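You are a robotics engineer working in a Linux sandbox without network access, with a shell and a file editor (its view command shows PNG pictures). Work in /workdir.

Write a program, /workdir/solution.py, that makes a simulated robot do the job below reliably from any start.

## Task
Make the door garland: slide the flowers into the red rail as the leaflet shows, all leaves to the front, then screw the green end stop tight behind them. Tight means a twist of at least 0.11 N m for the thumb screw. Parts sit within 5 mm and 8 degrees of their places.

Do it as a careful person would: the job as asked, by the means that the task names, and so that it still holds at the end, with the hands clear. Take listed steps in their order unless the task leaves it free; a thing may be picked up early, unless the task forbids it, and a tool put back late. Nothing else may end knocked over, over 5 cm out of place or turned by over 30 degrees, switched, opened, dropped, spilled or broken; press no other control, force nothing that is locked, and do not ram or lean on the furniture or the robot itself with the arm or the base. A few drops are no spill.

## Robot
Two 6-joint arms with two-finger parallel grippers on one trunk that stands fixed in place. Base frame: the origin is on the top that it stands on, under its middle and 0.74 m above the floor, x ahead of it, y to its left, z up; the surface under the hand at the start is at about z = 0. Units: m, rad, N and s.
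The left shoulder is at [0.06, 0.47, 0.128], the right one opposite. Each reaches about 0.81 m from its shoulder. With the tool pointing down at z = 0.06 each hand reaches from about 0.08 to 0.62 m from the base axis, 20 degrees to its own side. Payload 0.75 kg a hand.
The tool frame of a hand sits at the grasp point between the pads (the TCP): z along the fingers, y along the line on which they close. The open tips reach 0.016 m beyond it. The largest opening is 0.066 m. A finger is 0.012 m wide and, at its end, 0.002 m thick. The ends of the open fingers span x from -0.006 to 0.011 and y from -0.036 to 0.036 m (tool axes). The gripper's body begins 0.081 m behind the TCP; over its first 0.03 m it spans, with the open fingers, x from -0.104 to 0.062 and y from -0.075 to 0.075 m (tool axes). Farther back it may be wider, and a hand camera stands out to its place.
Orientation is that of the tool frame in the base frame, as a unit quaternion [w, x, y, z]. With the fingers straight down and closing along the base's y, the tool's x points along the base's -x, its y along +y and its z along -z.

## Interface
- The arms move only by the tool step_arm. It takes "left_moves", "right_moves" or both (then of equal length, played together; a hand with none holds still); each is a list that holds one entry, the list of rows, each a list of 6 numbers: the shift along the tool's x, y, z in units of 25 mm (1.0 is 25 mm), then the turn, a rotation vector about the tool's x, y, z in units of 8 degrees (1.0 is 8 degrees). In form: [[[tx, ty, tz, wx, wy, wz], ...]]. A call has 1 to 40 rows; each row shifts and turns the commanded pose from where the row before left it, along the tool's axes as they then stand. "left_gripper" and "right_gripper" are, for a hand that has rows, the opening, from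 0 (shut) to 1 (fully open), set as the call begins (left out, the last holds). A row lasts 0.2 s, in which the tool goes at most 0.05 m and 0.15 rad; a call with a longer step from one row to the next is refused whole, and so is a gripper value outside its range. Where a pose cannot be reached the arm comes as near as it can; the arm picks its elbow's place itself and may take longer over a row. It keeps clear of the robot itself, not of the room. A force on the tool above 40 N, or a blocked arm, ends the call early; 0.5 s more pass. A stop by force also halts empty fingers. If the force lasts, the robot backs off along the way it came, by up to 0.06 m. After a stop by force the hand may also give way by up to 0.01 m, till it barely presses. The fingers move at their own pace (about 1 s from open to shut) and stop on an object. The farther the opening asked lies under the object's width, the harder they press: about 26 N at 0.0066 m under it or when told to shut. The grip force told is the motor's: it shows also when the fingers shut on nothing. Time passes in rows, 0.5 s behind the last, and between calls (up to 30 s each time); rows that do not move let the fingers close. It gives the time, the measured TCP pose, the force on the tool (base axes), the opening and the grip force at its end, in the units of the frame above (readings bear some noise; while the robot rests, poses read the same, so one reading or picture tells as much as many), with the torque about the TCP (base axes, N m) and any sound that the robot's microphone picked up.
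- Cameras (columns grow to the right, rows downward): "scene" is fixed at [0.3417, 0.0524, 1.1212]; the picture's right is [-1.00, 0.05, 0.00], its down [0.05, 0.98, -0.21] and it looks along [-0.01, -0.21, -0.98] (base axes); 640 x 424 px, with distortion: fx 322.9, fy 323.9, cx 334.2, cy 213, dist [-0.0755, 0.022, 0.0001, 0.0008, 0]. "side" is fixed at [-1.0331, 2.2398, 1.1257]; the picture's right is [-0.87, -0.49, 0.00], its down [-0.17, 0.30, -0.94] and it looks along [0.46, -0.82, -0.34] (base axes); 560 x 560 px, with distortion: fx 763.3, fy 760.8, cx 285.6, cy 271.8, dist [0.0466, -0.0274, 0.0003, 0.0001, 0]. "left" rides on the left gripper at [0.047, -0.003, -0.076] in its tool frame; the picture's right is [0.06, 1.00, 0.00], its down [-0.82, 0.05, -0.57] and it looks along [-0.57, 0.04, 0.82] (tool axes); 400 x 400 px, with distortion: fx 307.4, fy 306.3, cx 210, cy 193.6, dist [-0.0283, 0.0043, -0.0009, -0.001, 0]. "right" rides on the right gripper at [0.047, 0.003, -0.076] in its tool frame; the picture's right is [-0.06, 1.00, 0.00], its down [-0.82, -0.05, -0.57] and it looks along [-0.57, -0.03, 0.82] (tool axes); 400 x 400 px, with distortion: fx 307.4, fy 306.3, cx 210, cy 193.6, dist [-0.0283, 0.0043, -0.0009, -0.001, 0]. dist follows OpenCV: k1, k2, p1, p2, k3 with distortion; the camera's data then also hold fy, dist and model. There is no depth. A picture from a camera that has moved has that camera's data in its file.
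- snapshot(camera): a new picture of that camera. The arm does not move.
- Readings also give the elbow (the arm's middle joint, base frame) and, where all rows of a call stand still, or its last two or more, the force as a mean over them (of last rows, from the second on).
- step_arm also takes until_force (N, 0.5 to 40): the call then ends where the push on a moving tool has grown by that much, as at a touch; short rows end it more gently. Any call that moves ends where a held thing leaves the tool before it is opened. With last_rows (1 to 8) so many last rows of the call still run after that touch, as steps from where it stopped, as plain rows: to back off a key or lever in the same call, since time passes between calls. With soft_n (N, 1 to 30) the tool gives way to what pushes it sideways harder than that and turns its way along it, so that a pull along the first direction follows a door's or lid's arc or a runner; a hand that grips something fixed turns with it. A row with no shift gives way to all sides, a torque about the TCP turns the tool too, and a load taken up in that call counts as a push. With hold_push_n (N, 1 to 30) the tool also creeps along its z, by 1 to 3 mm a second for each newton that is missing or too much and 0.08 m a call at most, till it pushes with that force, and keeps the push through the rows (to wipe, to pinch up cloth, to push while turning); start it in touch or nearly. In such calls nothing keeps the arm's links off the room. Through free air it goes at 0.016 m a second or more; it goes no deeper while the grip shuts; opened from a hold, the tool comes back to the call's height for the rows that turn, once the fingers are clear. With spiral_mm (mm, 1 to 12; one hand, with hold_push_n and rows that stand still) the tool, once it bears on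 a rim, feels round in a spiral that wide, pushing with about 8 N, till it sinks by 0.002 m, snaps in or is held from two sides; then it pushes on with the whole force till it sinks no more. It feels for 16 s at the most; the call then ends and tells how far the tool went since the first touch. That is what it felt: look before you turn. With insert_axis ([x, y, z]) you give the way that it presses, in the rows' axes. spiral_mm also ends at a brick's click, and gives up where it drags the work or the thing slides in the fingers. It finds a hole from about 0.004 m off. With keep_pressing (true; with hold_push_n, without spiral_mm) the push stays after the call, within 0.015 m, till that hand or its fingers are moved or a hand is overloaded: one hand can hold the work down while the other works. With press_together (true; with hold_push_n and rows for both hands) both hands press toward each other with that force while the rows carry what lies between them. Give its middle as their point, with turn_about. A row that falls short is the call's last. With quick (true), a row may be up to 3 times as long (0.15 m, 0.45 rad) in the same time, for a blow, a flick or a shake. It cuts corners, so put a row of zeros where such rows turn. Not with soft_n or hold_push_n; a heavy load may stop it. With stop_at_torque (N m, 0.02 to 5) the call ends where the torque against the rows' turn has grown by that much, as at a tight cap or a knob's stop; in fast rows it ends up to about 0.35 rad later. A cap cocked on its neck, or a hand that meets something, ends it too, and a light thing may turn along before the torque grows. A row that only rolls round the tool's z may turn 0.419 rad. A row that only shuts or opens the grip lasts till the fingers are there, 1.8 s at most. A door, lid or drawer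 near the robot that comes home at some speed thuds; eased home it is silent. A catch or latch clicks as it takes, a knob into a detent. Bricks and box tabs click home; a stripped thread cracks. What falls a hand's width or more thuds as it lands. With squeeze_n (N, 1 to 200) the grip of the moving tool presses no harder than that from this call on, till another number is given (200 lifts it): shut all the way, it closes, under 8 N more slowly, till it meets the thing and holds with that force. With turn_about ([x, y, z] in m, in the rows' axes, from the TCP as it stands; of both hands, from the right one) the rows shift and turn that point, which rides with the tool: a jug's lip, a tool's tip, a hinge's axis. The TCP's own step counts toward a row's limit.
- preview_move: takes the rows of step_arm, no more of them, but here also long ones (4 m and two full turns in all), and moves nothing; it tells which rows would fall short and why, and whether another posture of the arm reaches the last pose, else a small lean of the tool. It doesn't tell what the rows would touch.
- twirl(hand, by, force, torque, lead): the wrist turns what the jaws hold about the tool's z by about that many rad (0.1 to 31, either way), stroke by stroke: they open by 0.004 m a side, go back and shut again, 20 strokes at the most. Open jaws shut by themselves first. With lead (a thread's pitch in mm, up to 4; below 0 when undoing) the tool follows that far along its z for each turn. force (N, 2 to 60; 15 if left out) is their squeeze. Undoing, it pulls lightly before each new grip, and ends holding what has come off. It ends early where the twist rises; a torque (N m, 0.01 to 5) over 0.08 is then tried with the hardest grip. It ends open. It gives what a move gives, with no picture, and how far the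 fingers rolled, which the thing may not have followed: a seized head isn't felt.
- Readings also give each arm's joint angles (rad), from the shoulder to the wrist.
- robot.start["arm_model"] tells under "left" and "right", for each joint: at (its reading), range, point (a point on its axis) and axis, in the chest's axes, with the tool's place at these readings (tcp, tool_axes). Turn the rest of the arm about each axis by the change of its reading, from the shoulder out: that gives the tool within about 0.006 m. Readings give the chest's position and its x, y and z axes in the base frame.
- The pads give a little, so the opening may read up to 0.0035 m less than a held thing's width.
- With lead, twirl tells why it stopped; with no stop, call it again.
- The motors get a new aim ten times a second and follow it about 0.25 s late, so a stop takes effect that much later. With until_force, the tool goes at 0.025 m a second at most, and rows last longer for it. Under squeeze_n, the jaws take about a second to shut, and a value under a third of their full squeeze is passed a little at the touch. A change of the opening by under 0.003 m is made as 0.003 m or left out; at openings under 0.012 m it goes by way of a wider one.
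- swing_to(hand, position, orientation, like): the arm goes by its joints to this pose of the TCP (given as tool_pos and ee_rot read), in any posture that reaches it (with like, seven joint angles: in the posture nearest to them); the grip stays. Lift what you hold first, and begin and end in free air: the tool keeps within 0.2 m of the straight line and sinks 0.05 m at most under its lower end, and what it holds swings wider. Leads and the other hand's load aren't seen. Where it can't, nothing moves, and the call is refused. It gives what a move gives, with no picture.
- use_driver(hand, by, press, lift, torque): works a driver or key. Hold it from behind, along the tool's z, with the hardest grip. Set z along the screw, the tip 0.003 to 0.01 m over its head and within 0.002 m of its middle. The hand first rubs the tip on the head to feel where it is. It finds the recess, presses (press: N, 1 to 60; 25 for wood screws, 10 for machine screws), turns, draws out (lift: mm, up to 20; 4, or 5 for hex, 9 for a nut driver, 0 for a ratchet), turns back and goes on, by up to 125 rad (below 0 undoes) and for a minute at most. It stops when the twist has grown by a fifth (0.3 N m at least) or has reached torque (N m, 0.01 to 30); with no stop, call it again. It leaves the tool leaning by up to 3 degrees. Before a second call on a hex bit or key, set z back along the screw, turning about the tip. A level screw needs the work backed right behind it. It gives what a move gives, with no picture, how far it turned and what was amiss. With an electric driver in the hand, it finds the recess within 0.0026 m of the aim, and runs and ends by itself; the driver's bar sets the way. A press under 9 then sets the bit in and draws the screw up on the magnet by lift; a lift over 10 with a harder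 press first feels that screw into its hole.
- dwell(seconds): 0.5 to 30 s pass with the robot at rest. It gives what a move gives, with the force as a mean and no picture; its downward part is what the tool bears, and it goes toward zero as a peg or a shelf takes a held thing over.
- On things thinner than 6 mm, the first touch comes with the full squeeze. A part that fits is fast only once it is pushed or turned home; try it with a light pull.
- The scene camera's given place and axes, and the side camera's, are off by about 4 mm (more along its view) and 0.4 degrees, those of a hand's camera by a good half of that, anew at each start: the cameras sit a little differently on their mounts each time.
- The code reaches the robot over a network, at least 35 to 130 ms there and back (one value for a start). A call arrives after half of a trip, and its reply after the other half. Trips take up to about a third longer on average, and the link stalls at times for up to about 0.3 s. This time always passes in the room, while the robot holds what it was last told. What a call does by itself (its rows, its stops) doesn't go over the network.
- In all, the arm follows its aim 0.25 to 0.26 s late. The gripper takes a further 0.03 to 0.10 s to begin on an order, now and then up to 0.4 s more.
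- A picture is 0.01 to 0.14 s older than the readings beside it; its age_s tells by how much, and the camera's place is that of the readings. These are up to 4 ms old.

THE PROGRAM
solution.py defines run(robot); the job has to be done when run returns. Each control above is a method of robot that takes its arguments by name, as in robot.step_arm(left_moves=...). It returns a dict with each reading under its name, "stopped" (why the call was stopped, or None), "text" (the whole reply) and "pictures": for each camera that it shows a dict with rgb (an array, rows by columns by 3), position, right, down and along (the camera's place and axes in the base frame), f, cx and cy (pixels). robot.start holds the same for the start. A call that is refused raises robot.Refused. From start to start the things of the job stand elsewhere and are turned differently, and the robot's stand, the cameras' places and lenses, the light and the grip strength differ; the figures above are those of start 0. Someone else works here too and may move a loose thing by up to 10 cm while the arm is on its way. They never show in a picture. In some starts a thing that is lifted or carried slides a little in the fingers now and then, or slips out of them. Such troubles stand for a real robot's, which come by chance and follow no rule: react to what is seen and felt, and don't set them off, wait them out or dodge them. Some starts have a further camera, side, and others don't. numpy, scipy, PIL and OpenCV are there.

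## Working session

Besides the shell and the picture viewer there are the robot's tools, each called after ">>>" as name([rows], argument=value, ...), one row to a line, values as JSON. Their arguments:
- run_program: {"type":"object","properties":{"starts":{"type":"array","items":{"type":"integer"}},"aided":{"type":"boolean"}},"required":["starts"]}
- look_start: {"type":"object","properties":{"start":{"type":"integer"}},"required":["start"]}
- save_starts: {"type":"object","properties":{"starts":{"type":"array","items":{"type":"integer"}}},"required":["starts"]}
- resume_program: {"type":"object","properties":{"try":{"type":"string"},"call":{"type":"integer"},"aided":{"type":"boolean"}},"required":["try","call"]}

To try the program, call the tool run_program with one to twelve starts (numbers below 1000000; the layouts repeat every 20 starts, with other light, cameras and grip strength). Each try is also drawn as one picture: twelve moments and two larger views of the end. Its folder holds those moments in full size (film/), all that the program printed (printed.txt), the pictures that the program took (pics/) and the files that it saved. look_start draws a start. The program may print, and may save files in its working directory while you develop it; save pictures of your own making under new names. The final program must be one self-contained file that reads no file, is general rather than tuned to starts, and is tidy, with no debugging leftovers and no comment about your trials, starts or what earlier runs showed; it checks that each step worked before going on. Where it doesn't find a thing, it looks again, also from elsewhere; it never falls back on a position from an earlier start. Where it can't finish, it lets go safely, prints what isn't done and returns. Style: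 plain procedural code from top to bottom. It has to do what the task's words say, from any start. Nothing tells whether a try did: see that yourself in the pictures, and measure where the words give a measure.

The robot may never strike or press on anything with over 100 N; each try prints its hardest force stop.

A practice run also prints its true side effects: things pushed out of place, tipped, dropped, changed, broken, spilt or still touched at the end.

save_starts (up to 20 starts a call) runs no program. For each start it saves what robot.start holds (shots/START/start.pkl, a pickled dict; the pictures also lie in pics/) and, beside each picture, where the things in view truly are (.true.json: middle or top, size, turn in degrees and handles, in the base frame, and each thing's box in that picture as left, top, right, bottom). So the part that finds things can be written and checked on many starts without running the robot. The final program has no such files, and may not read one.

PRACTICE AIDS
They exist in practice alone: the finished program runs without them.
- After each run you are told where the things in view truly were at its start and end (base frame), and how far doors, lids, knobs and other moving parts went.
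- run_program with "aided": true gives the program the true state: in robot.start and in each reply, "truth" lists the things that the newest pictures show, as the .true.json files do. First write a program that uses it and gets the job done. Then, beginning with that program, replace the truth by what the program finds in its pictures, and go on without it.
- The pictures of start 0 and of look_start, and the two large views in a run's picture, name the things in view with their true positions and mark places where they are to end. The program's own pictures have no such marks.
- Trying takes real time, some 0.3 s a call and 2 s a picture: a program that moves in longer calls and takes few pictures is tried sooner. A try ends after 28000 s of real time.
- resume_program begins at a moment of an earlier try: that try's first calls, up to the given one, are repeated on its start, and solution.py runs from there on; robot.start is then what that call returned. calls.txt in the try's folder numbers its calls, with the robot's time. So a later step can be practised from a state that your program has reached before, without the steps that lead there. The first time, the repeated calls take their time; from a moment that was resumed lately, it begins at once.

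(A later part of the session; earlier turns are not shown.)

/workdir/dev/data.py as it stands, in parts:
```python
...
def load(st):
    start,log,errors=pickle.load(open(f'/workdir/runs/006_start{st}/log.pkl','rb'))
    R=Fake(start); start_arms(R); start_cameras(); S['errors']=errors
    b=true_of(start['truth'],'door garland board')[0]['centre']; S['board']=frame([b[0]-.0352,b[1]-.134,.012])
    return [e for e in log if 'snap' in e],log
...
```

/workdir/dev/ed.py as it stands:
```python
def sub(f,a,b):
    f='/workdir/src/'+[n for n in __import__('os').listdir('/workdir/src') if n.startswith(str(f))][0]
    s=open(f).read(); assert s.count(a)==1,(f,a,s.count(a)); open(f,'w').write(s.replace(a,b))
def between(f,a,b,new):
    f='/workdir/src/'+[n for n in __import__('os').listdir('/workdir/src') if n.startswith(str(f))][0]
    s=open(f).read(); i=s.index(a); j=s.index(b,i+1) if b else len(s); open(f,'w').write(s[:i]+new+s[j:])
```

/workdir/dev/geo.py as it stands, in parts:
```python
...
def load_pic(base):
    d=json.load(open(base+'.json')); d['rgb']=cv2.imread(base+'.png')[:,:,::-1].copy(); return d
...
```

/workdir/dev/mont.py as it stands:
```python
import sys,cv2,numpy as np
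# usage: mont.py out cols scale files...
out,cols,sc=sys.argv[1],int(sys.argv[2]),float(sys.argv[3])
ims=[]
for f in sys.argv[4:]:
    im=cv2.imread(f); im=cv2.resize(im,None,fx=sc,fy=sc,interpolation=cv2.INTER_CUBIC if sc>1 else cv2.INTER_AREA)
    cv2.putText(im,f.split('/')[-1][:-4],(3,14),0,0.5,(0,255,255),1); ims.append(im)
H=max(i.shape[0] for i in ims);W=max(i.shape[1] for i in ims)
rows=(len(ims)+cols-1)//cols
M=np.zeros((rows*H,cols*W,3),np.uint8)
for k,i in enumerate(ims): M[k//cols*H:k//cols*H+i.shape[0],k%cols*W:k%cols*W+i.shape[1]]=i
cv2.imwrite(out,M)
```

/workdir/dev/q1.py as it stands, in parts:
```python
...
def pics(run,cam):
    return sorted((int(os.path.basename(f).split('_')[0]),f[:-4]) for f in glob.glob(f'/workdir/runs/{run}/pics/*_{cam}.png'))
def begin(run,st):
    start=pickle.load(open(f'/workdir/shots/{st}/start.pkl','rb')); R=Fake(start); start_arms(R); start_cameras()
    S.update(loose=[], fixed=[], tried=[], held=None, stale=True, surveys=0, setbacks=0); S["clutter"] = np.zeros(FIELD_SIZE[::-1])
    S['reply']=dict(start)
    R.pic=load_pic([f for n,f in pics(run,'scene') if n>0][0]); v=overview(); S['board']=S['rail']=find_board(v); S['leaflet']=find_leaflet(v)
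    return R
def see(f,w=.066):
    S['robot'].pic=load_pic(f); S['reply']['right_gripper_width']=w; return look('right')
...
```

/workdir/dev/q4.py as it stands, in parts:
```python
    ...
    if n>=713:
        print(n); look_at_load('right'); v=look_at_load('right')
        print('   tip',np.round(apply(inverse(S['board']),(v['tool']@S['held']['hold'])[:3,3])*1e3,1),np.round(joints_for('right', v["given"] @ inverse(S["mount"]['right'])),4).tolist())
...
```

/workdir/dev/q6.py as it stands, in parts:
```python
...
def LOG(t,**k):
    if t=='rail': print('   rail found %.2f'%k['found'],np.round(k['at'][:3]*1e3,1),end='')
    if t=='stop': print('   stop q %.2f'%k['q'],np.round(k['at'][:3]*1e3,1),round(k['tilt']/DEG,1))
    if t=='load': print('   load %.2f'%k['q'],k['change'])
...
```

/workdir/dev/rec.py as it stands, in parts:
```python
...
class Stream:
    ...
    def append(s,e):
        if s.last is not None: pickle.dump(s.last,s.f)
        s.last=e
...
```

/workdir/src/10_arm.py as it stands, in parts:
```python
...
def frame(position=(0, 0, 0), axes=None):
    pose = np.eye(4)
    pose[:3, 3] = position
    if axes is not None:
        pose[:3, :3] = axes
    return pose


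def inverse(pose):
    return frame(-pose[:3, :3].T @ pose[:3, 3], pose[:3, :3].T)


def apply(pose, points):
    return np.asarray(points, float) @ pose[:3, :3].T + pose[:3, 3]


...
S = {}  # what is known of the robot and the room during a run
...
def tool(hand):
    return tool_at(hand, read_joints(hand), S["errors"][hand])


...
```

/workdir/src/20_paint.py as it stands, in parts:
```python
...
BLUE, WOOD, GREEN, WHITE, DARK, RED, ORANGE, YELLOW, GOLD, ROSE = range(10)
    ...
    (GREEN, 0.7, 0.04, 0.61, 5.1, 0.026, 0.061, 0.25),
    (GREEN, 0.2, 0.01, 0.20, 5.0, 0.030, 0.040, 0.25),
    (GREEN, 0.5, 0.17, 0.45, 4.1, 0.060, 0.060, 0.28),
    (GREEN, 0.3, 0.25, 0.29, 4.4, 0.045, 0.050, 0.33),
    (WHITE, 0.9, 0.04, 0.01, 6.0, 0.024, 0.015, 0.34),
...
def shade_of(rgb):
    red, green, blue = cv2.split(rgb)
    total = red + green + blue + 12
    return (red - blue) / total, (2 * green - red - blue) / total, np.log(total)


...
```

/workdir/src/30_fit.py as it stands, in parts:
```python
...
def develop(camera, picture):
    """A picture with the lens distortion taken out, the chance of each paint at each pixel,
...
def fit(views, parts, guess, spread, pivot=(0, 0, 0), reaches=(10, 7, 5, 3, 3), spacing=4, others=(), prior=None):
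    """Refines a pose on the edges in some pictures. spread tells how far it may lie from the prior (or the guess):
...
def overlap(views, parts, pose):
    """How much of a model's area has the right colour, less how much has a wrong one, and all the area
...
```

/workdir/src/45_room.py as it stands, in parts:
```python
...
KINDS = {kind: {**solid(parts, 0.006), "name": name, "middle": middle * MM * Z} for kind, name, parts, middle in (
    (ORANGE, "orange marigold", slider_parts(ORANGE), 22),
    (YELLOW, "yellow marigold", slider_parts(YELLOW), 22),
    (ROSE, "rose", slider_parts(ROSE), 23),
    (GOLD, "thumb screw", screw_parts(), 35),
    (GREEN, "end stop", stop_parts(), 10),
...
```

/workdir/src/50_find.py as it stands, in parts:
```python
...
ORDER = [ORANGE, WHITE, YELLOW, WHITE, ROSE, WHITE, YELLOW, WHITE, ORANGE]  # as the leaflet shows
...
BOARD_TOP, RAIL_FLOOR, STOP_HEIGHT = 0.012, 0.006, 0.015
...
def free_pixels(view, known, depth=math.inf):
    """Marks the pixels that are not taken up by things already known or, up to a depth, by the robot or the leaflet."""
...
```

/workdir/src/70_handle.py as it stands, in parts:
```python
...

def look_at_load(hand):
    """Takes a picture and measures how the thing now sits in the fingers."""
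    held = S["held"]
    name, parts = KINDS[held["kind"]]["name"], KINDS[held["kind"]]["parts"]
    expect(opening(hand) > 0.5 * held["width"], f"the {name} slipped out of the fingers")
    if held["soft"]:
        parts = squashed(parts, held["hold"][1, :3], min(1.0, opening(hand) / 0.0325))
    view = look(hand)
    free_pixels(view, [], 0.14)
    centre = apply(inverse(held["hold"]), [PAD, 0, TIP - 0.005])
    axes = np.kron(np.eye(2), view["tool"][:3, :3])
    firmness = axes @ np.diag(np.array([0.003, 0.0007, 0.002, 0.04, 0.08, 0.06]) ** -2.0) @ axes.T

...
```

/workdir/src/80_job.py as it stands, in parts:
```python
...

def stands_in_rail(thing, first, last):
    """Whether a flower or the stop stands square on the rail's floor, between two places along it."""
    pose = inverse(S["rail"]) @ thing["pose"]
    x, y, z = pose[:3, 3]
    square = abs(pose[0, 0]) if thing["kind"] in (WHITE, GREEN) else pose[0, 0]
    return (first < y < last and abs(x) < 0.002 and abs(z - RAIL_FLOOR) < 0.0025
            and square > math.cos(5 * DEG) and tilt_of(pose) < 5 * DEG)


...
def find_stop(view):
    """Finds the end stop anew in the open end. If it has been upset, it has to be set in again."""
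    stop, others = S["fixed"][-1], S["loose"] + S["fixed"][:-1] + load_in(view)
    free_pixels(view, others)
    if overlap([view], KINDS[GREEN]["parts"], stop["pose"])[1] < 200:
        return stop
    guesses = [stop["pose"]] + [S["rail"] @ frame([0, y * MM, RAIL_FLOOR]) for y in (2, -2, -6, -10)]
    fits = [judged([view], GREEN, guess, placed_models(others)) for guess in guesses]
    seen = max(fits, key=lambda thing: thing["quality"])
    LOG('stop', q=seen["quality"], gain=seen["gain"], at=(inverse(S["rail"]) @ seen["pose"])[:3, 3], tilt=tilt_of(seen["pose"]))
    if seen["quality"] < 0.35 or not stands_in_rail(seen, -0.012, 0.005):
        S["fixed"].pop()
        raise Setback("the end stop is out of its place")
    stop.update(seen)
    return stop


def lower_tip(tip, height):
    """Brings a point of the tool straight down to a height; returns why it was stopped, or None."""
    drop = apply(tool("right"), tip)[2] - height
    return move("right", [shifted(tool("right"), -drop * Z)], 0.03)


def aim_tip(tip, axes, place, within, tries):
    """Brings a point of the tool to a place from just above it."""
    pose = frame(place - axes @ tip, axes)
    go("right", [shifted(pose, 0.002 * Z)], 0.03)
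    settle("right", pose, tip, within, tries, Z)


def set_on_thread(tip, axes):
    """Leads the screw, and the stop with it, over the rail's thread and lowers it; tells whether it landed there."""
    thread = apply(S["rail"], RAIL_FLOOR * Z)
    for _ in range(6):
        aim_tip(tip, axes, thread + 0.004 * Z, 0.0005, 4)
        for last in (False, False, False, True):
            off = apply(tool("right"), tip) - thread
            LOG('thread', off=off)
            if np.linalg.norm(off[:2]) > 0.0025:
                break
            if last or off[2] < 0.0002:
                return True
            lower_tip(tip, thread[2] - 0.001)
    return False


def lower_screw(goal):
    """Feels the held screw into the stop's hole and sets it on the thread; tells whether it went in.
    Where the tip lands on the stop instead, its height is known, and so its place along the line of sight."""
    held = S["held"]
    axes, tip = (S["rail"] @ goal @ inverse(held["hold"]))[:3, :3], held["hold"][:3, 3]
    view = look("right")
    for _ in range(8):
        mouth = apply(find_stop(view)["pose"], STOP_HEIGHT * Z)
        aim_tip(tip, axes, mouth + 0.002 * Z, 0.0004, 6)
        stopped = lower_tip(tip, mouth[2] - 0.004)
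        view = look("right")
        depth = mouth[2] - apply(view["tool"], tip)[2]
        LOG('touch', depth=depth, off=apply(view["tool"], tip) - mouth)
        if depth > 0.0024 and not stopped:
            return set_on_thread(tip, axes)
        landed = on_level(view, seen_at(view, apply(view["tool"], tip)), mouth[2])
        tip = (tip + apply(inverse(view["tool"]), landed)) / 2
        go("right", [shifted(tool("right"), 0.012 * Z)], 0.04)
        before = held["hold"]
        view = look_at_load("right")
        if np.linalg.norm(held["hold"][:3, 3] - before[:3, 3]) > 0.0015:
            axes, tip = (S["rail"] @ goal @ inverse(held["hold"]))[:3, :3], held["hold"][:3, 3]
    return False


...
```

View /workdir/v/m.png

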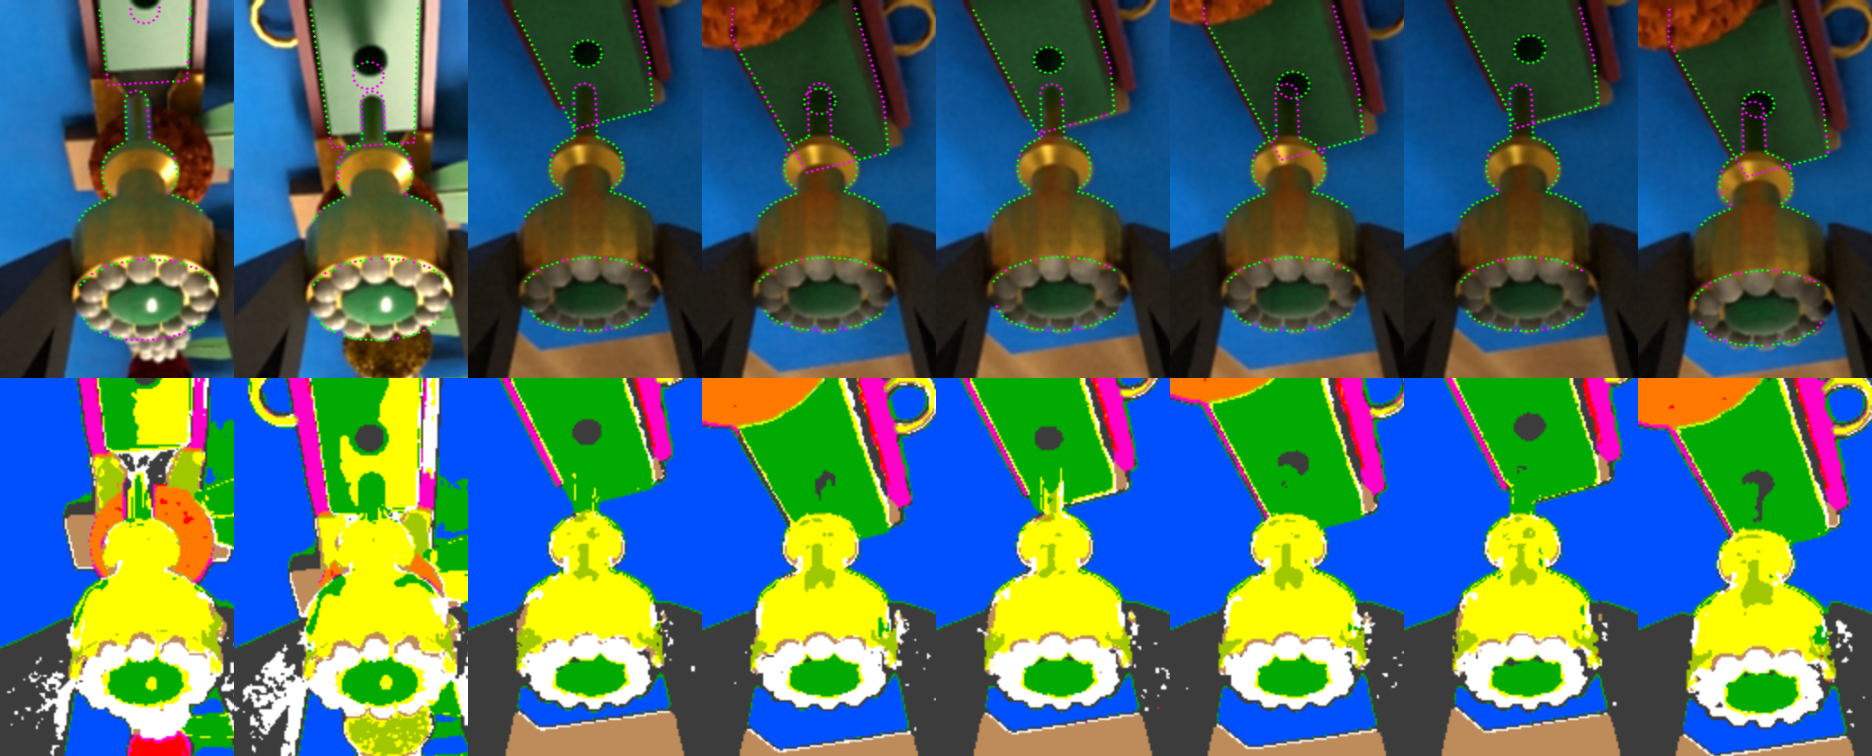

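```bash
cd /workdir && cat > /tmp/g.py <<'EOF'
__name__='x'
exec(open('/workdir/dev/q1.py').read())
R=begin('022_start77',77)
for n,f in pics('022_start77','right'):
    if n==0 or n>582: continue
    v=develop('right',load_pic(f))
    if n in(578,582):
        for (x,y) in ([(200,25),(215,25),(228,20),(228,35)] if n==578 else [(190,40),(195,60),(225,30),(228,60),(230,70)]):
            print(n,x,y,np.round([s[y,x] for s in shade_of(v['rgb'])],2),v['paints'][:,y,x].argmax())
EOF
python /tmp/g.py; cat dev/c2.py | head -30; cat dev/b3.py dev/b4.py
```

```text
578 200 25 [0.03 0.14 5.96] 2
578 215 25 [0.03 0.12 6.06] 8
578 228 20 [0.04 0.1  6.14] 8
578 228 35 [0.04 0.1  6.14] 8
582 190 40 [0.03 0.15 6.01] 2
582 195 60 [0.03 0.14 6.02] 2
582 225 30 [0.04 0.09 6.24] 8
582 228 60 [0.04 0.09 6.24] 8
582 230 70 [0.04 0.09 6.23] 8
exec(open('/workdir/dev/geo.py').read())
D=np.vstack([np.load(f) for f in sorted(glob.glob('/tmp/px/*.npy'))])
NAMES='BLUE WOOD GREEN WHITE DARK RED ORANGE YELLOW GOLD ROSE'.split()
def chances(sh,SH):
    c=np.zeros((10,len(sh)))
    for paint,w,*n in SH:
        off=1+(((sh-n[:3])/n[3:])**2).sum(1)/7
        c[paint]=np.maximum(c[paint],(w/math.prod(n[3:]))**.6/off**3)
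    return c/c.max(0)
def report(SH):
    C=chances(D[:,:3],SH); own=C[D[:,3].astype(int),np.arange(len(D))]
    for p in range(10):
        s=''
        for tip in (0,1):
            m=(D[:,3]==p)&(D[:,4]==tip)
            if m.sum(): s+=f" | n{m.sum():7d} own {own[m].mean():.3f} "+' '.join(f"{NAMES[k][:3]}{C[k][m].mean():.2f}" for k in range(10) if k!=p and C[k][m].mean()>.04)
        if s: print(f"{NAMES[p]:7}",s)
    return own
if __name__=='__main__':
  own=report(SHADES)
  for p in (WOOD,GREEN,WHITE,ORANGE,YELLOW,ROSE,GOLD):
    m=(D[:,3]==p)&(own<.5)&((D[:,4]==1)|(p==ROSE)); x=D[m,:3]*[1,1,.12]
    if len(x)<30: continue
    _,lab,_=cv2.kmeans(x.astype(np.float32),4,None,(3,30,1e-4),5,cv2.KMEANS_PP_CENTERS)
    for k in range(4):
        y=D[m,:3][lab[:,0]==k]
        if len(y)>.1*len(x): print(NAMES[p],len(y),y.mean(0).round(2),y.std(0).round(3))
# regression of the survey finder on recorded full runs
exec(open('/workdir/dev/st.py').read())
import time
def LOG(*a,**k): pass
for d in sorted(sum((glob.glob(f'/workdir/runs/{a}*') for a in sys.argv[1:]),[])):
    run=os.path.basename(d); start,log,_=logof(run); P=[e for e in log if e['call']=='snapshot']
    E=[e for e in P if e['kw']['camera']!='scene' and not e['state']['loose'] and e['n']<34]; i=[k for k,e in enumerate(P) if e['n']>E[-1]['n']][0]
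    V=[]
    for e in E:
        at(run,e['n']); S['errors']=P[i]['state']['errors']; V.append(look(e['kw']['camera']))
    at(run,P[i]['n']); old=S['loose']; S['loose']=[]
    t0=time.time(); things=find_things(V,STEPS,[]); t0=time.time()-t0; out=[]
    TT=[t for e in E for t in e['out']['truth'] if 'slider' in t['name'] or 'stop' in t['name'] or 'screw' in t['name']]
    cs=[apply(th['pose'],{GOLD:[0,0,.0245],GREEN:[0,0,.0075],WHITE:[0,0,.016]}.get(th['kind'],[-.0335,0,.017])) for th in things]
    ts=[min(TT,key=lambda t:np.linalg.norm(c-t['centre'])) for c in cs]; off=np.median([c-t['centre'] for c,t in zip(cs,ts)],0)
    for th,c,t in zip(things,cs,ts):
        dt=tilt_of(th['pose'])/DEG-t['tilt']; dd=np.linalg.norm(c-t['centre']-off)*1e3
        if abs(dt)>6 or dd>6 or th.get('quality',1)<.65: out.append(f"{th['kind']}:d{dd:.0f} t{t['tilt']}{dt:+.0f} q{th.get('quality',1):.2f}")
    print(run,f'{t0:.0f}s',len(things),np.round(off*1e3),out)
# replays all in-hand fits
exec(open('/workdir/dev/st.py').read())
G=[]
def LOG(t,**k): G.append(k)
for d in sorted(sum((glob.glob(f'/workdir/runs/{a}*') for a in sys.argv[1:]),[])):
    run=os.path.basename(d); start,log,_=logof(run); out=[]
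    for a,b in zip(log,log[1:]):
        if b.get('tag')=='load':
            at(run,a['n'])
            try: look_at_load(a['kw']['camera'])
            except Setback as t: out.append('FAIL')
            g=G[-1]
            if g['q']<.62 or np.abs(g['change']-b['change']).max()>1.5: out.append(f"{a['n']}:k{S['held']['kind']} {b['q']:.2f}->{g['q']:.2f} d{np.abs(g['change']-b['change']).max():.0f}")
    print(run,out)
```

```bash
cd /workdir && python - <<'EOF'
exec(open('dev/ed.py').read())
sub(20,"    (GREEN, 0.2, 0.01, 0.20, 5.0, 0.030, 0.040, 0.25),\n","    (GREEN, 0.2, 0.01, 0.20, 5.0, 0.030, 0.040, 0.25),\n    (GREEN, 0.2, 0.03, 0.13, 6.1, 0.020, 0.032, 0.16),\n")
sub(70,'''def look_at_load(hand):
    """Takes a picture and measures how the thing now sits in the fingers."""
    held = S["held"]
    name, parts = KINDS[held["kind"]]["name"], KINDS[held["kind"]]["parts"]
''','''def look_at_load(hand, hidden_parts=0):
    """Takes a picture and measures how the thing now sits in the fingers."""
    held = S["held"]
    name, parts = KINDS[held["kind"]]["name"], KINDS[held["kind"]]["parts"][hidden_parts:]
''')
between(80,'def set_on_thread(','def lower_screw(','''def set_on_thread(tip, axes):
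    """Leads the screw, and the stop with it, over the rail's thread and lowers it; tells whether it landed there.
    A tip that has missed the stop's hole shows by the screw giving way in the fingers."""
    thread, before = apply(S["rail"], RAIL_FLOOR * Z), S["held"]["hold"]
    for _ in range(6):
        aim_tip(tip, axes, thread + 0.004 * Z, 0.0005, 4)
        for _ in range(3):
            off = apply(tool("right"), tip) - thread
            if off[2] > 0.0002 and np.linalg.norm(off[:2]) < 0.0025:
                lower_tip(tip, thread[2] - 0.001)
        look_at_load("right", hidden_parts=1)
        LOG('thread', off=(apply(tool("right"), tip) - thread) * 1e3, gave=1e3 * math.dist(before[:3, 3], S["held"]["hold"][:3, 3]))
        if math.dist(before[:3, 3], S["held"]["hold"][:3, 3]) > 0.008:
            return False
        if math.dist(apply(tool("right"), tip)[:2], thread[:2]) < 0.0025:
            return True
    return False


''')
sub(80,"lower_tip(tip, mouth[2] - 0.004)","lower_tip(tip, mouth[2] - 0.0045)")
sub(80,"for y in (2, -2, -6, -10)]","for y in (5, 2, -2, -6, -10)]")
sub(80,"stands_in_rail(seen, -0.012, 0.005)","stands_in_rail(seen, -0.012, 0.007, 0.003)")
sub(80,"def stands_in_rail(thing, first, last):","def stands_in_rail(thing, first, last, play=0.002):")
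sub(80,"abs(x) < 0.002 and abs(z - RAIL_FLOOR)","abs(x) < play and abs(z - RAIL_FLOOR)")
EOF
python dev/q6.py 022_start77 77 541 563 578 582; sed -i "s/look_at_load('right'); v=look_at_load('right')/v=look_at_load('right',int(n>=726))/" dev/q4.py; python dev/q4.py; nproc; (python dev/b3.py 018_start4 > /tmp/b3a & python dev/b3.py 018_start5 021 > /tmp/b3b & python dev/b4.py 018 > /tmp/b4; wait); cat /tmp/b3a /tmp/b3b /tmp/b4
```

```text
   rail found 0.89 [-0.3  0.3  0.1]   stop q 0.83 [-0.2  1.5  5.9] 0.0
578
   load 0.81 [ 0.7  0.3 -0.5  0.5 -1.1 -0.6]
   tip [ 2.   2.2 47.5]   rail found 0.88 [-0.3  0.4  0. ]   stop q 0.83 [-0.4 -2.6  5.9] 0.0
581
   load 0.74 [ 0.1  0.1 -0.  -0.4 -0.4  0.4]
   tip [-1.1  1.2 28.9]   rail found 0.91 [-0.6  0.4  0.1]   stop q 0.89 [-0.4 -2.4  5.9] 0.0
582
   load 0.73 [-0. -0.  0. -0. -0. -0.]
   tip [-1.1  1.2 28.9]   rail found 0.88 [-0.5  0.5  0.1]   stop q 0.89 [-0.4 -2.5  5.9] 0.0
713
   load {'q': np.float64(0.8523002421307504), 'change': array([-0. ,  0.2, -0. , -0.5, -0. ,  0.6])}
   tip [-0.1  0.9 43.8] [1.0615, 0.0418, 2.0165, -0.4888, 0.9081, 1.3879]
   rail found 0.33 [0.6 0.  0. ]
   stop q 0.92 [1.7 0.3 6. ]
716
   load {'q': np.float64(0.7655502392344498), 'change': array([-0. ,  0. , -0.2,  0. ,  0.6,  0. ])}
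   tip [ 0.7  0.8 30.9] [1.064, 0.0794, 2.0164, -0.5063, 0.8991, 1.414]
   rail found 0.50 [ 0.6 -0.   0. ]
   stop q 0.93 [1.7 0.4 6. ]
717
   load {'q': np.float64(0.7535885167464114), 'change': array([ 0. , -0. , -0.1,  0. , -0.1,  0.1])}
   tip [ 0.7  0.8 31. ] [1.064, 0.0794, 2.0164, -0.5063, 0.8991, 1.414]
   rail found 0.50 [ 0.6 -0.   0. ]
   stop q 0.93 [1.7 0.4 6. ]
726
   load {'q': np.float64(0.8603869747000839), 'change': array([-0. , -0. , -0. , -0. ,  0.4, -0. ])}
   tip [-0.2 -3.7 15. ] [1.0665, 0.1003, 2.0544, -0.5463, 0.8575, 1.4593]
   rail found 0.63 [-0.2  0.8 -0. ]
   stop q 0.79 [ 4.4 -2.2  2.8]
the end stop is out of its place
730
   load {'q': np.float64(0.8476461556876422), 'change': array([-0. , -0. , -0.1, -0.1,  0.7,  0.2])}
   tip [2.3 4.5 6.4] [1.0685, 0.1282, 2.0546, -0.5737, 0.8168, 1.5062]
   rail found 0.28 [-0.4  0.3 -0. ]
   stop q 0.80 [2.8 3.5 5.3]
2
018_start41 11s 11 [-5.  2.  0.] []
018_start42 13s 11 [ 6. -1.  0.] []
018_start43 13s 11 [-1.  3.  0.] []
018_start44 9s 11 [3. 6. 0.] []
018_start45 11s 11 [-4.  8.  0.] ['7:d3 t21-13 q0.84']
018_start46 9s 11 [4. 5. 0.] []
018_start47 5s 11 [10. -6.  0.] []
018_start48 5s 11 [-2.  1.  0.] []
018_start49 7s 11 [-5. -3.  0.] []
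018_start50 8s 11 [0. 3. 0.] []
018_start51 22s 11 [9. 9. 0.] []
018_start52 10s 11 [-9.  9.  0.] []
021_start101 12s 11 [-5.  4.  0.] []
021_start119 12s 11 [-5.  4.  0.] []
021_start250019 8s 11 [9. 2. 0.] []
021_start79 8s 11 [-1. -7.  0.] []
021_start81 6s 11 [7. 0. 0.] []
021_start99 7s 11 [-0. -2.  0.] []
018_start41 []
018_start42 []
018_start43 []
018_start44 []
018_start45 []
018_start46 []
018_start47 []
018_start48 []
018_start49 []
018_start50 []
018_start51 []
018_start52 ['459:k3 0.84->0.74 d4']
```

```bash
cd /workdir; python - <<'EOF'
import json
d=json.load(open('shots/139/pics/000_scene.true.json'))
T=d if isinstance(d,list) else d.get('things',d)
for t in T: print({k:v for k,v in t.items() if k!='box'})
EOF
ls start0/pics; cat start0/pics/000_scene.json | head -c 1500
```

```text
{'name': 'marigold slider', 'centre': [0.52, -0.326, 0.017], 'size': [0.038, 0.099, 0.034], 'yaw': 6.0, 'tilt': 0, 'foot_top_z': [0.0, 0.034]}
{'name': 'jasmine slider', 'centre': [0.524, 0.229, 0.016], 'size': [0.038, 0.029, 0.032], 'yaw': -37.0, 'tilt': 0, 'foot_top_z': [0.0, 0.032]}
{'name': 'marigold slider', 'centre': [0.395, 0.03, 0.029], 'size': [0.038, 0.099, 0.034], 'yaw': 171.0, 'tilt': 0, 'foot_top_z': [0.012, 0.046]}
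{'name': 'jasmine slider', 'centre': [0.409, -0.178, 0.028], 'size': [0.038, 0.029, 0.032], 'yaw': 139.0, 'tilt': 0, 'foot_top_z': [0.012, 0.044]}
{'name': 'rose slider', 'centre': [0.378, 0.278, 0.029], 'size': [0.038, 0.099, 0.034], 'yaw': -83.0, 'tilt': 0, 'foot_top_z': [0.012, 0.046]}
{'name': 'jasmine slider', 'centre': [0.376, -0.257, 0.028], 'size': [0.038, 0.029, 0.032], 'yaw': 92.0, 'tilt': 0, 'foot_top_z': [0.012, 0.044]}
{'name': 'marigold slider', 'centre': [0.174, -0.125, 0.01], 'size': [0.038, 0.099, 0.034], 'yaw': -16.0, 'tilt': 163, 'foot_top_z': [-0.021, 0.04]}
{'name': 'jasmine slider', 'centre': [0.502, 0.291, 0.016], 'size': [0.038, 0.029, 0.032], 'yaw': 131.0, 'tilt': 0, 'foot_top_z': [0.0, 0.032]}
{'name': 'marigold slider', 'centre': [0.425, -0.061, 0.029], 'size': [0.038, 0.099, 0.034], 'yaw': -93.0, 'tilt': 0, 'foot_top_z': [0.012, 0.046]}
{'name': 'end stop', 'centre': [0.263, -0.298, 0.02], 'size': [0.038, 0.02, 0.015], 'yaw': -82.0, 'tilt': 0, 'foot_top_z': [0.012, 0.027]}
{'name': 'thumb screw', 'centre': [0.333, -0.308, 0.04], 'size': [0.025, 0.025, 0.049], 'yaw': 90.0, 'tilt': 0, 'foot_top_z': [0.015, 0.065]}
{'name': 'garland rail', 'centre': [0.324, 0.012, 0.019], 'size': [0.39, 0.043, 0.013], 'yaw': -90.0, 'tilt': 0, 'foot_top_z': [0.012, 0.025]}
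{'name': 'door garland board', 'centre': [0.353, -0.028, 0.017], 'size': [0.66, 0.26, 0.034], 'yaw': -90.0, 'tilt': 0, 'foot_top_z': [0.0, 0.034]}
{'name': 'door garland leaflet', 'centre': [0.609, -0.022, 0.133], 'size': [0.42, 0.193, 0.265], 'yaw': -89.0, 'tilt': 0, 'foot_top_z': [0.0, 0.265]}
{'name': 'silk kerchief', 'centre': [0.362, 0.459, 0.026], 'corners': [[0.234, 0.454, 0.023], [0.415, 0.334, 0.009], [0.502, 0.421, 0.001], [0.275, 0.555, 0.0]], 'top_z': 0.065, 'own_corners': [[0.254, 0.44, 0.064], [0.275, 0.555, 0.0], [0.502, 0.421, 0.001], [0.413, 0.335, 0.036]], 'lies_open': 0.27}
000_left.json
000_left.png
000_right.json
000_right.png
000_scene.json
000_scene.png
000_side.json
000_side.png
{"position": [0.3417, 0.0524, 1.1212], "right": [-0.9987, 0.0501, 0.0], "down": [0.0489, 0.9761, -0.2116], "along": [-0.0106, -0.2114, -0.9773], "f": 322.9, "cx": 334.2, "cy": 213.0, "fy": 323.9, "dist": [-0.0755, 0.022, 0.0001, 0.0008, 0], "model": "radial", "age_s": 0.054}
```

View /workdir/runs/022_start73/film.png

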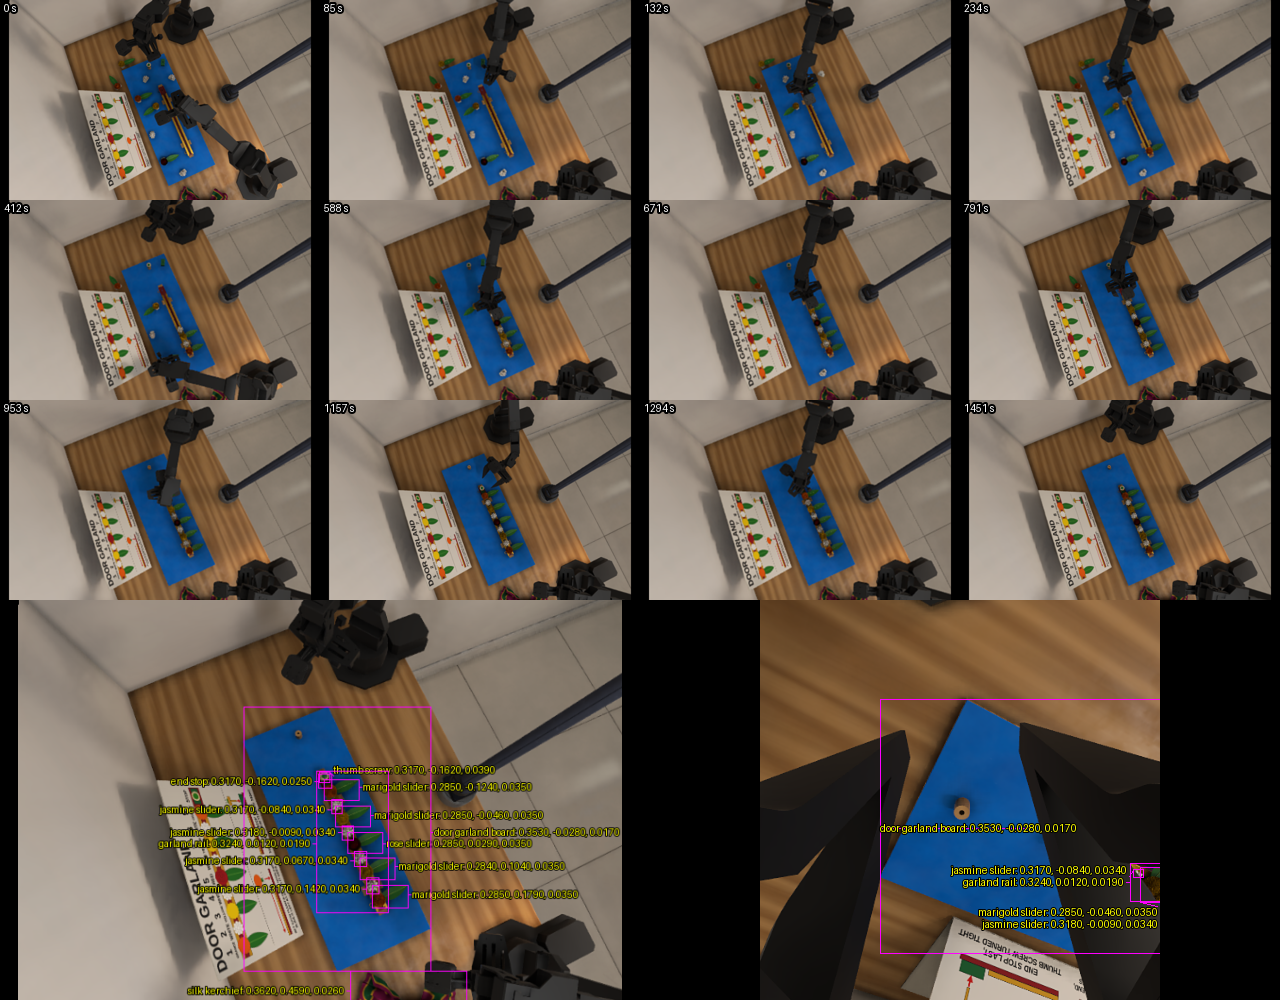

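```bash
cd /workdir && cat > dev/q7.py <<'EOF'
__name__='x'
exec(open('/workdir/dev/q1.py').read())
run,st=sys.argv[1],int(sys.argv[2])
R=begin(run,st)
for n,f in pics(run,'right'):
    if n==0: continue
    v=see(f); free_pixels(v,[]); out=[]
    for i,k in enumerate(ORDER):
        crown=KINDS[k]['parts'][2:]; P=S['board']@frame([0,.345-.0376*i,RAIL_FLOOR])
        if np.linalg.norm(P[:3,3]-v['pose'][:3,3])>.21: continue
        g,a=overlap([v],crown,P)
        if g<250 or g<.45*a: continue
        pose,found,_=fit([v],crown,P,[.001,.003,.0005,.01,.01,.03],reaches=(6,4,3,3),spacing=3)
        if found>.5: out.append('%d:%+.1f'%(i+1,(inverse(P)@pose)[1,3]*1e3))
    if out: print(n,*out,end=' | ')
EOF
python dev/q7.py 022_start73 73
```

```text
109 9:+0.4 | 122 1:+1.3 | 179 2:-0.8 | 227 3:+0.7 | 277 3:+0.2 4:-1.0 | 355 5:+0.9 | 411 5:+0.8 6:-1.4 | 462 7:+0.8 | 535 8:-2.1 | 564 7:+0.7 8:-1.3 | 576 9:+0.1 | 600 8:-0.6 9:+0.2 | 626 9:-1.4 | 649 9:-1.1 | 661 9:-1.3 | 667 9:-0.1 | 702 9:+0.2 | 738 8:-0.7 9:+0.6 | 740 9:+0.8 | 741 9:+0.8 | 750 8:-0.4 9:+0.6 | 759 8:-2.6 9:-5.3 | 
```

```bash
cd /workdir && B=runs/022_start73/pics; python dev/mont.py v/m.png 4 1.1 $(for n in 702 716 723 727 738 741 750 759; do echo $B/${n}_right.png; done); grep -n snapshot runs/022_start73/calls.txt | tail -5; tail -85 runs/022_start73/calls.txt | head -30 | tr '\n' ';'
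```

```text
695:695 1136.2 s snapshot
696:696 1136.7 s snapshot
705:705 1145.8 s snapshot
714:714 1157.0 s snapshot
715:715 1157.5 s snapshot
736 1214.2 s step_arm;737 1215.9 s step_arm;738 1217.0 s step_arm;739 1218.0 s step_arm;740 1220.0 s step_arm;741 1231.3 s step_arm;742 1232.8 s step_arm;743 1233.9 s step_arm;744 1234.9 s step_arm;745 1236.0 s step_arm;746 1237.0 s step_arm;747 1239.1 s step_arm;748 1247.6 s step_arm;749 1249.0 s step_arm;750 1257.7 s step_arm;751 1259.4 s step_arm;752 1260.5 s step_arm;753 1261.5 s step_arm;754 1262.6 s step_arm;755 1263.6 s step_arm;756 1265.5 s step_arm;757 1276.0 s step_arm;758 1277.4 s step_arm;759 1278.5 s step_arm;760 1279.5 s step_arm;761 1280.5 s step_arm;762 1281.6 s step_arm;763 1283.5 s step_arm;764 1293.5 s step_arm;765 1295.0 s step_arm;
```

View /workdir/v/m.png

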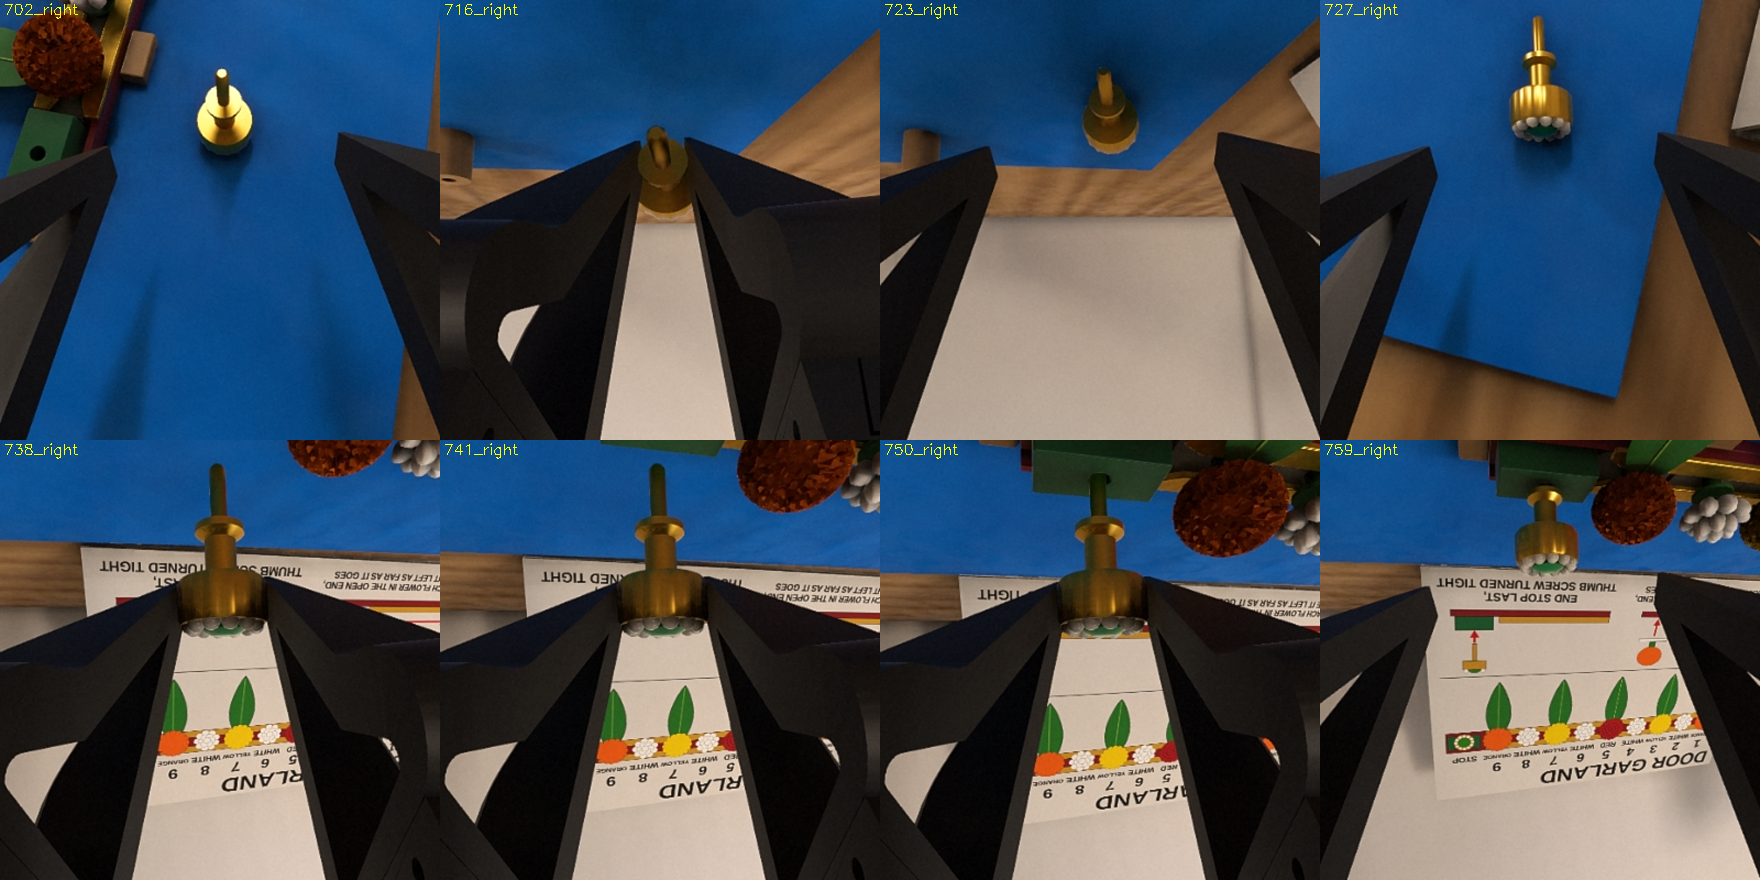

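```bash
cd /workdir; sed -n 1,95p src/60_plan.py; grep -n "next_place\|flower_in_rail" src/*.py dev/*.py
```

```text
# ---------------------------------------------------------------- planning grasps and places

PAD, TIP = 0.003, 0.0161  # the pads' middle along the tool's x, and the finger tips along its z
PITCH_RANGE = (-50 * DEG, 38 * DEG)
SCREW_PITCHES = (-56 * DEG, -29 * DEG)  # at these the camera sees the tip past the knob
HOVER = 0.045
ALL_ROUND = range(0, 360, 15)


def grips_of(kind):
    """Where a kind can be taken: the part, the height on its axis, the width there, how far the tips
    reach past it (all in millimetres), the ways that the camera may face, and what speaks against it."""
    if kind == GOLD:
        return [(3, 40.2, 24.4, 4.5, ALL_ROUND, 0), (1, 19.2, 13.8, 3, ALL_ROUND, 2), (0, 8, 4.4, 3, ALL_ROUND, 3)]
    if kind == GREEN:
        return [(0, 12, 19.8, 4, (90, 270), 0), (0, 12, 38, 4, (0, 180), 2)]
    head = (4, 23.5, 28.5, 6, ALL_ROUND, 0) if kind == WHITE else (4, 22, 31, 6, ALL_ROUND, 0)
    return [head, (0, 1.6, 38, 4, (0, 180), 2), (0, 1.6, 20, 4, (90, 270), 2)]


@functools.cache
def grasps_of(kind):
    """All the ways to take a kind, as poses of the tool in the thing's frame."""
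    grasps = []
    for number, height, width, depth, ways, cost in grips_of(kind):
        rest = [piece for k, piece in enumerate(KINDS[kind]["parts"]) if k != number and not (kind == GOLD and k > 3)]
        rest = solid(rest, 0.005)
        for way in ways:
            for pitch in range(-175, 181, 5):
                pose = frame([0, 0, height * MM], down(way * DEG, pitch * DEG)) @ frame([-PAD, 0, depth * MM - TIP])
                askew = 0 if kind == GOLD else 2.5 * abs(math.cos(way * DEG))
                grasps.append({"pose": pose, "width": width * MM, "rest": rest, "pitch": pitch * DEG, "cost": cost,
                               "askew": askew, "soft": number == 4 and kind != WHITE})
    return grasps


def fits_the_thing(grasp):
    """Whether the fingers, shut or open, and the hand miss the thing's other parts."""
    if "fits" not in grasp:
        shut, wide = (fingers_at(round(grasp["width"] / MM) + more) for more in (0, 16))
        cases = (shut, 0, 0.001), (wide, 0, 0.001), (wide, 0.012, 0.001), (BODY, 0, 0.005)
        grasp["fits"] = all(gap_between(shape, backed(grasp["pose"], back), grasp["rest"], np.eye(4)) > least
                            for shape, back, least in cases)
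    return grasp["fits"]


def others_than(thing):
    return [other for other in S["loose"] + S["fixed"] if other is not thing]


def lean_cost(pose):
    return (angle_between(pose[:3, 2], -Z) / (35 * DEG)) ** 2


def visit(hand, pose, width, things):
    """What it costs to have the hand at a pose round a thing of this width, and how wide it can open there."""
    stations = [pose, backed(pose, 0.015), backed(pose, HOVER)]
    above = [at_height(pose, 0.125), at_height(stations[2], 0.125)]
    if not all(can_reach(hand, station) for station in stations + above):
        return math.inf, width
    best = math.inf, width
    for spare, cost in ((0.02, 0), (0.012, 1), (0.007, 3)):
        if cost < best[0]:
            room = 0.008
            for station in stations:
                room = min(room, room_for_hand(station, width + spare, things)) if room > 0 else room
            if room > 0:
                best = min(best, (cost + 4 * max(0.0, 1 - room / 0.006), width + spare))
    return best


def cheapest(options, cost_of, most=math.inf):
    """The best of (least cost, option) pairs. cost_of gives an option's further cost and a result."""
    best = most, None
    for least, option in sorted(options, key=lambda entry: entry[0]):
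        if least >= best[0] - 0.3:
            break
        more, result = cost_of(option)
        if least + more < best[0]:
            best = least + more, result
    return best


def times_tried(pose):
    """How often the hand has gone for a grasp much like this one, so that what fails is not done over and over."""
    return sum(math.dist(other[:3, 3], pose[:3, 3]) < 0.02 and np.sum(other[:3, :3] * pose[:3, :3]) > 2.8
               for other in S["tried"])


def usable_grasps(thing):
    """The grasps that come from above and close nearly level, with the tool's pose and a first cost."""
    for grasp in grasps_of(thing["kind"]):
        pose = thing["pose"] @ grasp["pose"]
        if pose[2, 2] < -0.55 and abs(pose[2, 1]) < 0.45:
            yield grasp, pose, grasp["cost"] + lean_cost(pose) + 3 * abs(pose[2, 1]) + 3 * times_tried(pose)
src/50_find.py:177:def next_place():
src/50_find.py:182:def flower_in_rail(views, kind, start):
src/50_find.py:187:    pose = max((S["rail"] @ frame([0, y, RAIL_FLOOR]) for y in np.arange(start, next_place() + 0.006, 0.002)),
src/50_find.py:191:    LOG('inrail', q=quality, gain=gain, found=found, at=(inverse(S["rail"]) @ pose)[:3, 3], end=next_place())
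src/70_handle.py:90:    sliding = wanted[0] in ORDER and flower_in_rail(views, wanted[0], 0.014)
src/80_job.py:233:        seen = flower_in_rail([view], thing["kind"], max(y - 0.005, end - 0.06))
src/80_job.py:241:    end, more = next_place(), 0.0
dev/a6.py:4:    run_,n,k=arg.split(','); e=at(run_,int(n)); v=look('right'); S['rail']=rail_in(v); flower_in_rail([v],int(k),0.0)
dev/b5.py:9:    wanted=STEPS[len(S['fixed']):]; flower_in_rail(V,wanted[0],.014)
dev/p5.py:21:            if kind in ORDER: t['pose']=S['rail']@frame([0,next_place(),RAIL_FLOOR])
dev/p6.py:21:            if kind in ORDER: t['pose']=S['rail']@frame([0,next_place(),RAIL_FLOOR])
dev/q1.py:16:    for k in ORDER: S['fixed'].append({'kind':k,'pose':S['rail']@frame([0,next_place(),RAIL_FLOOR])})
```

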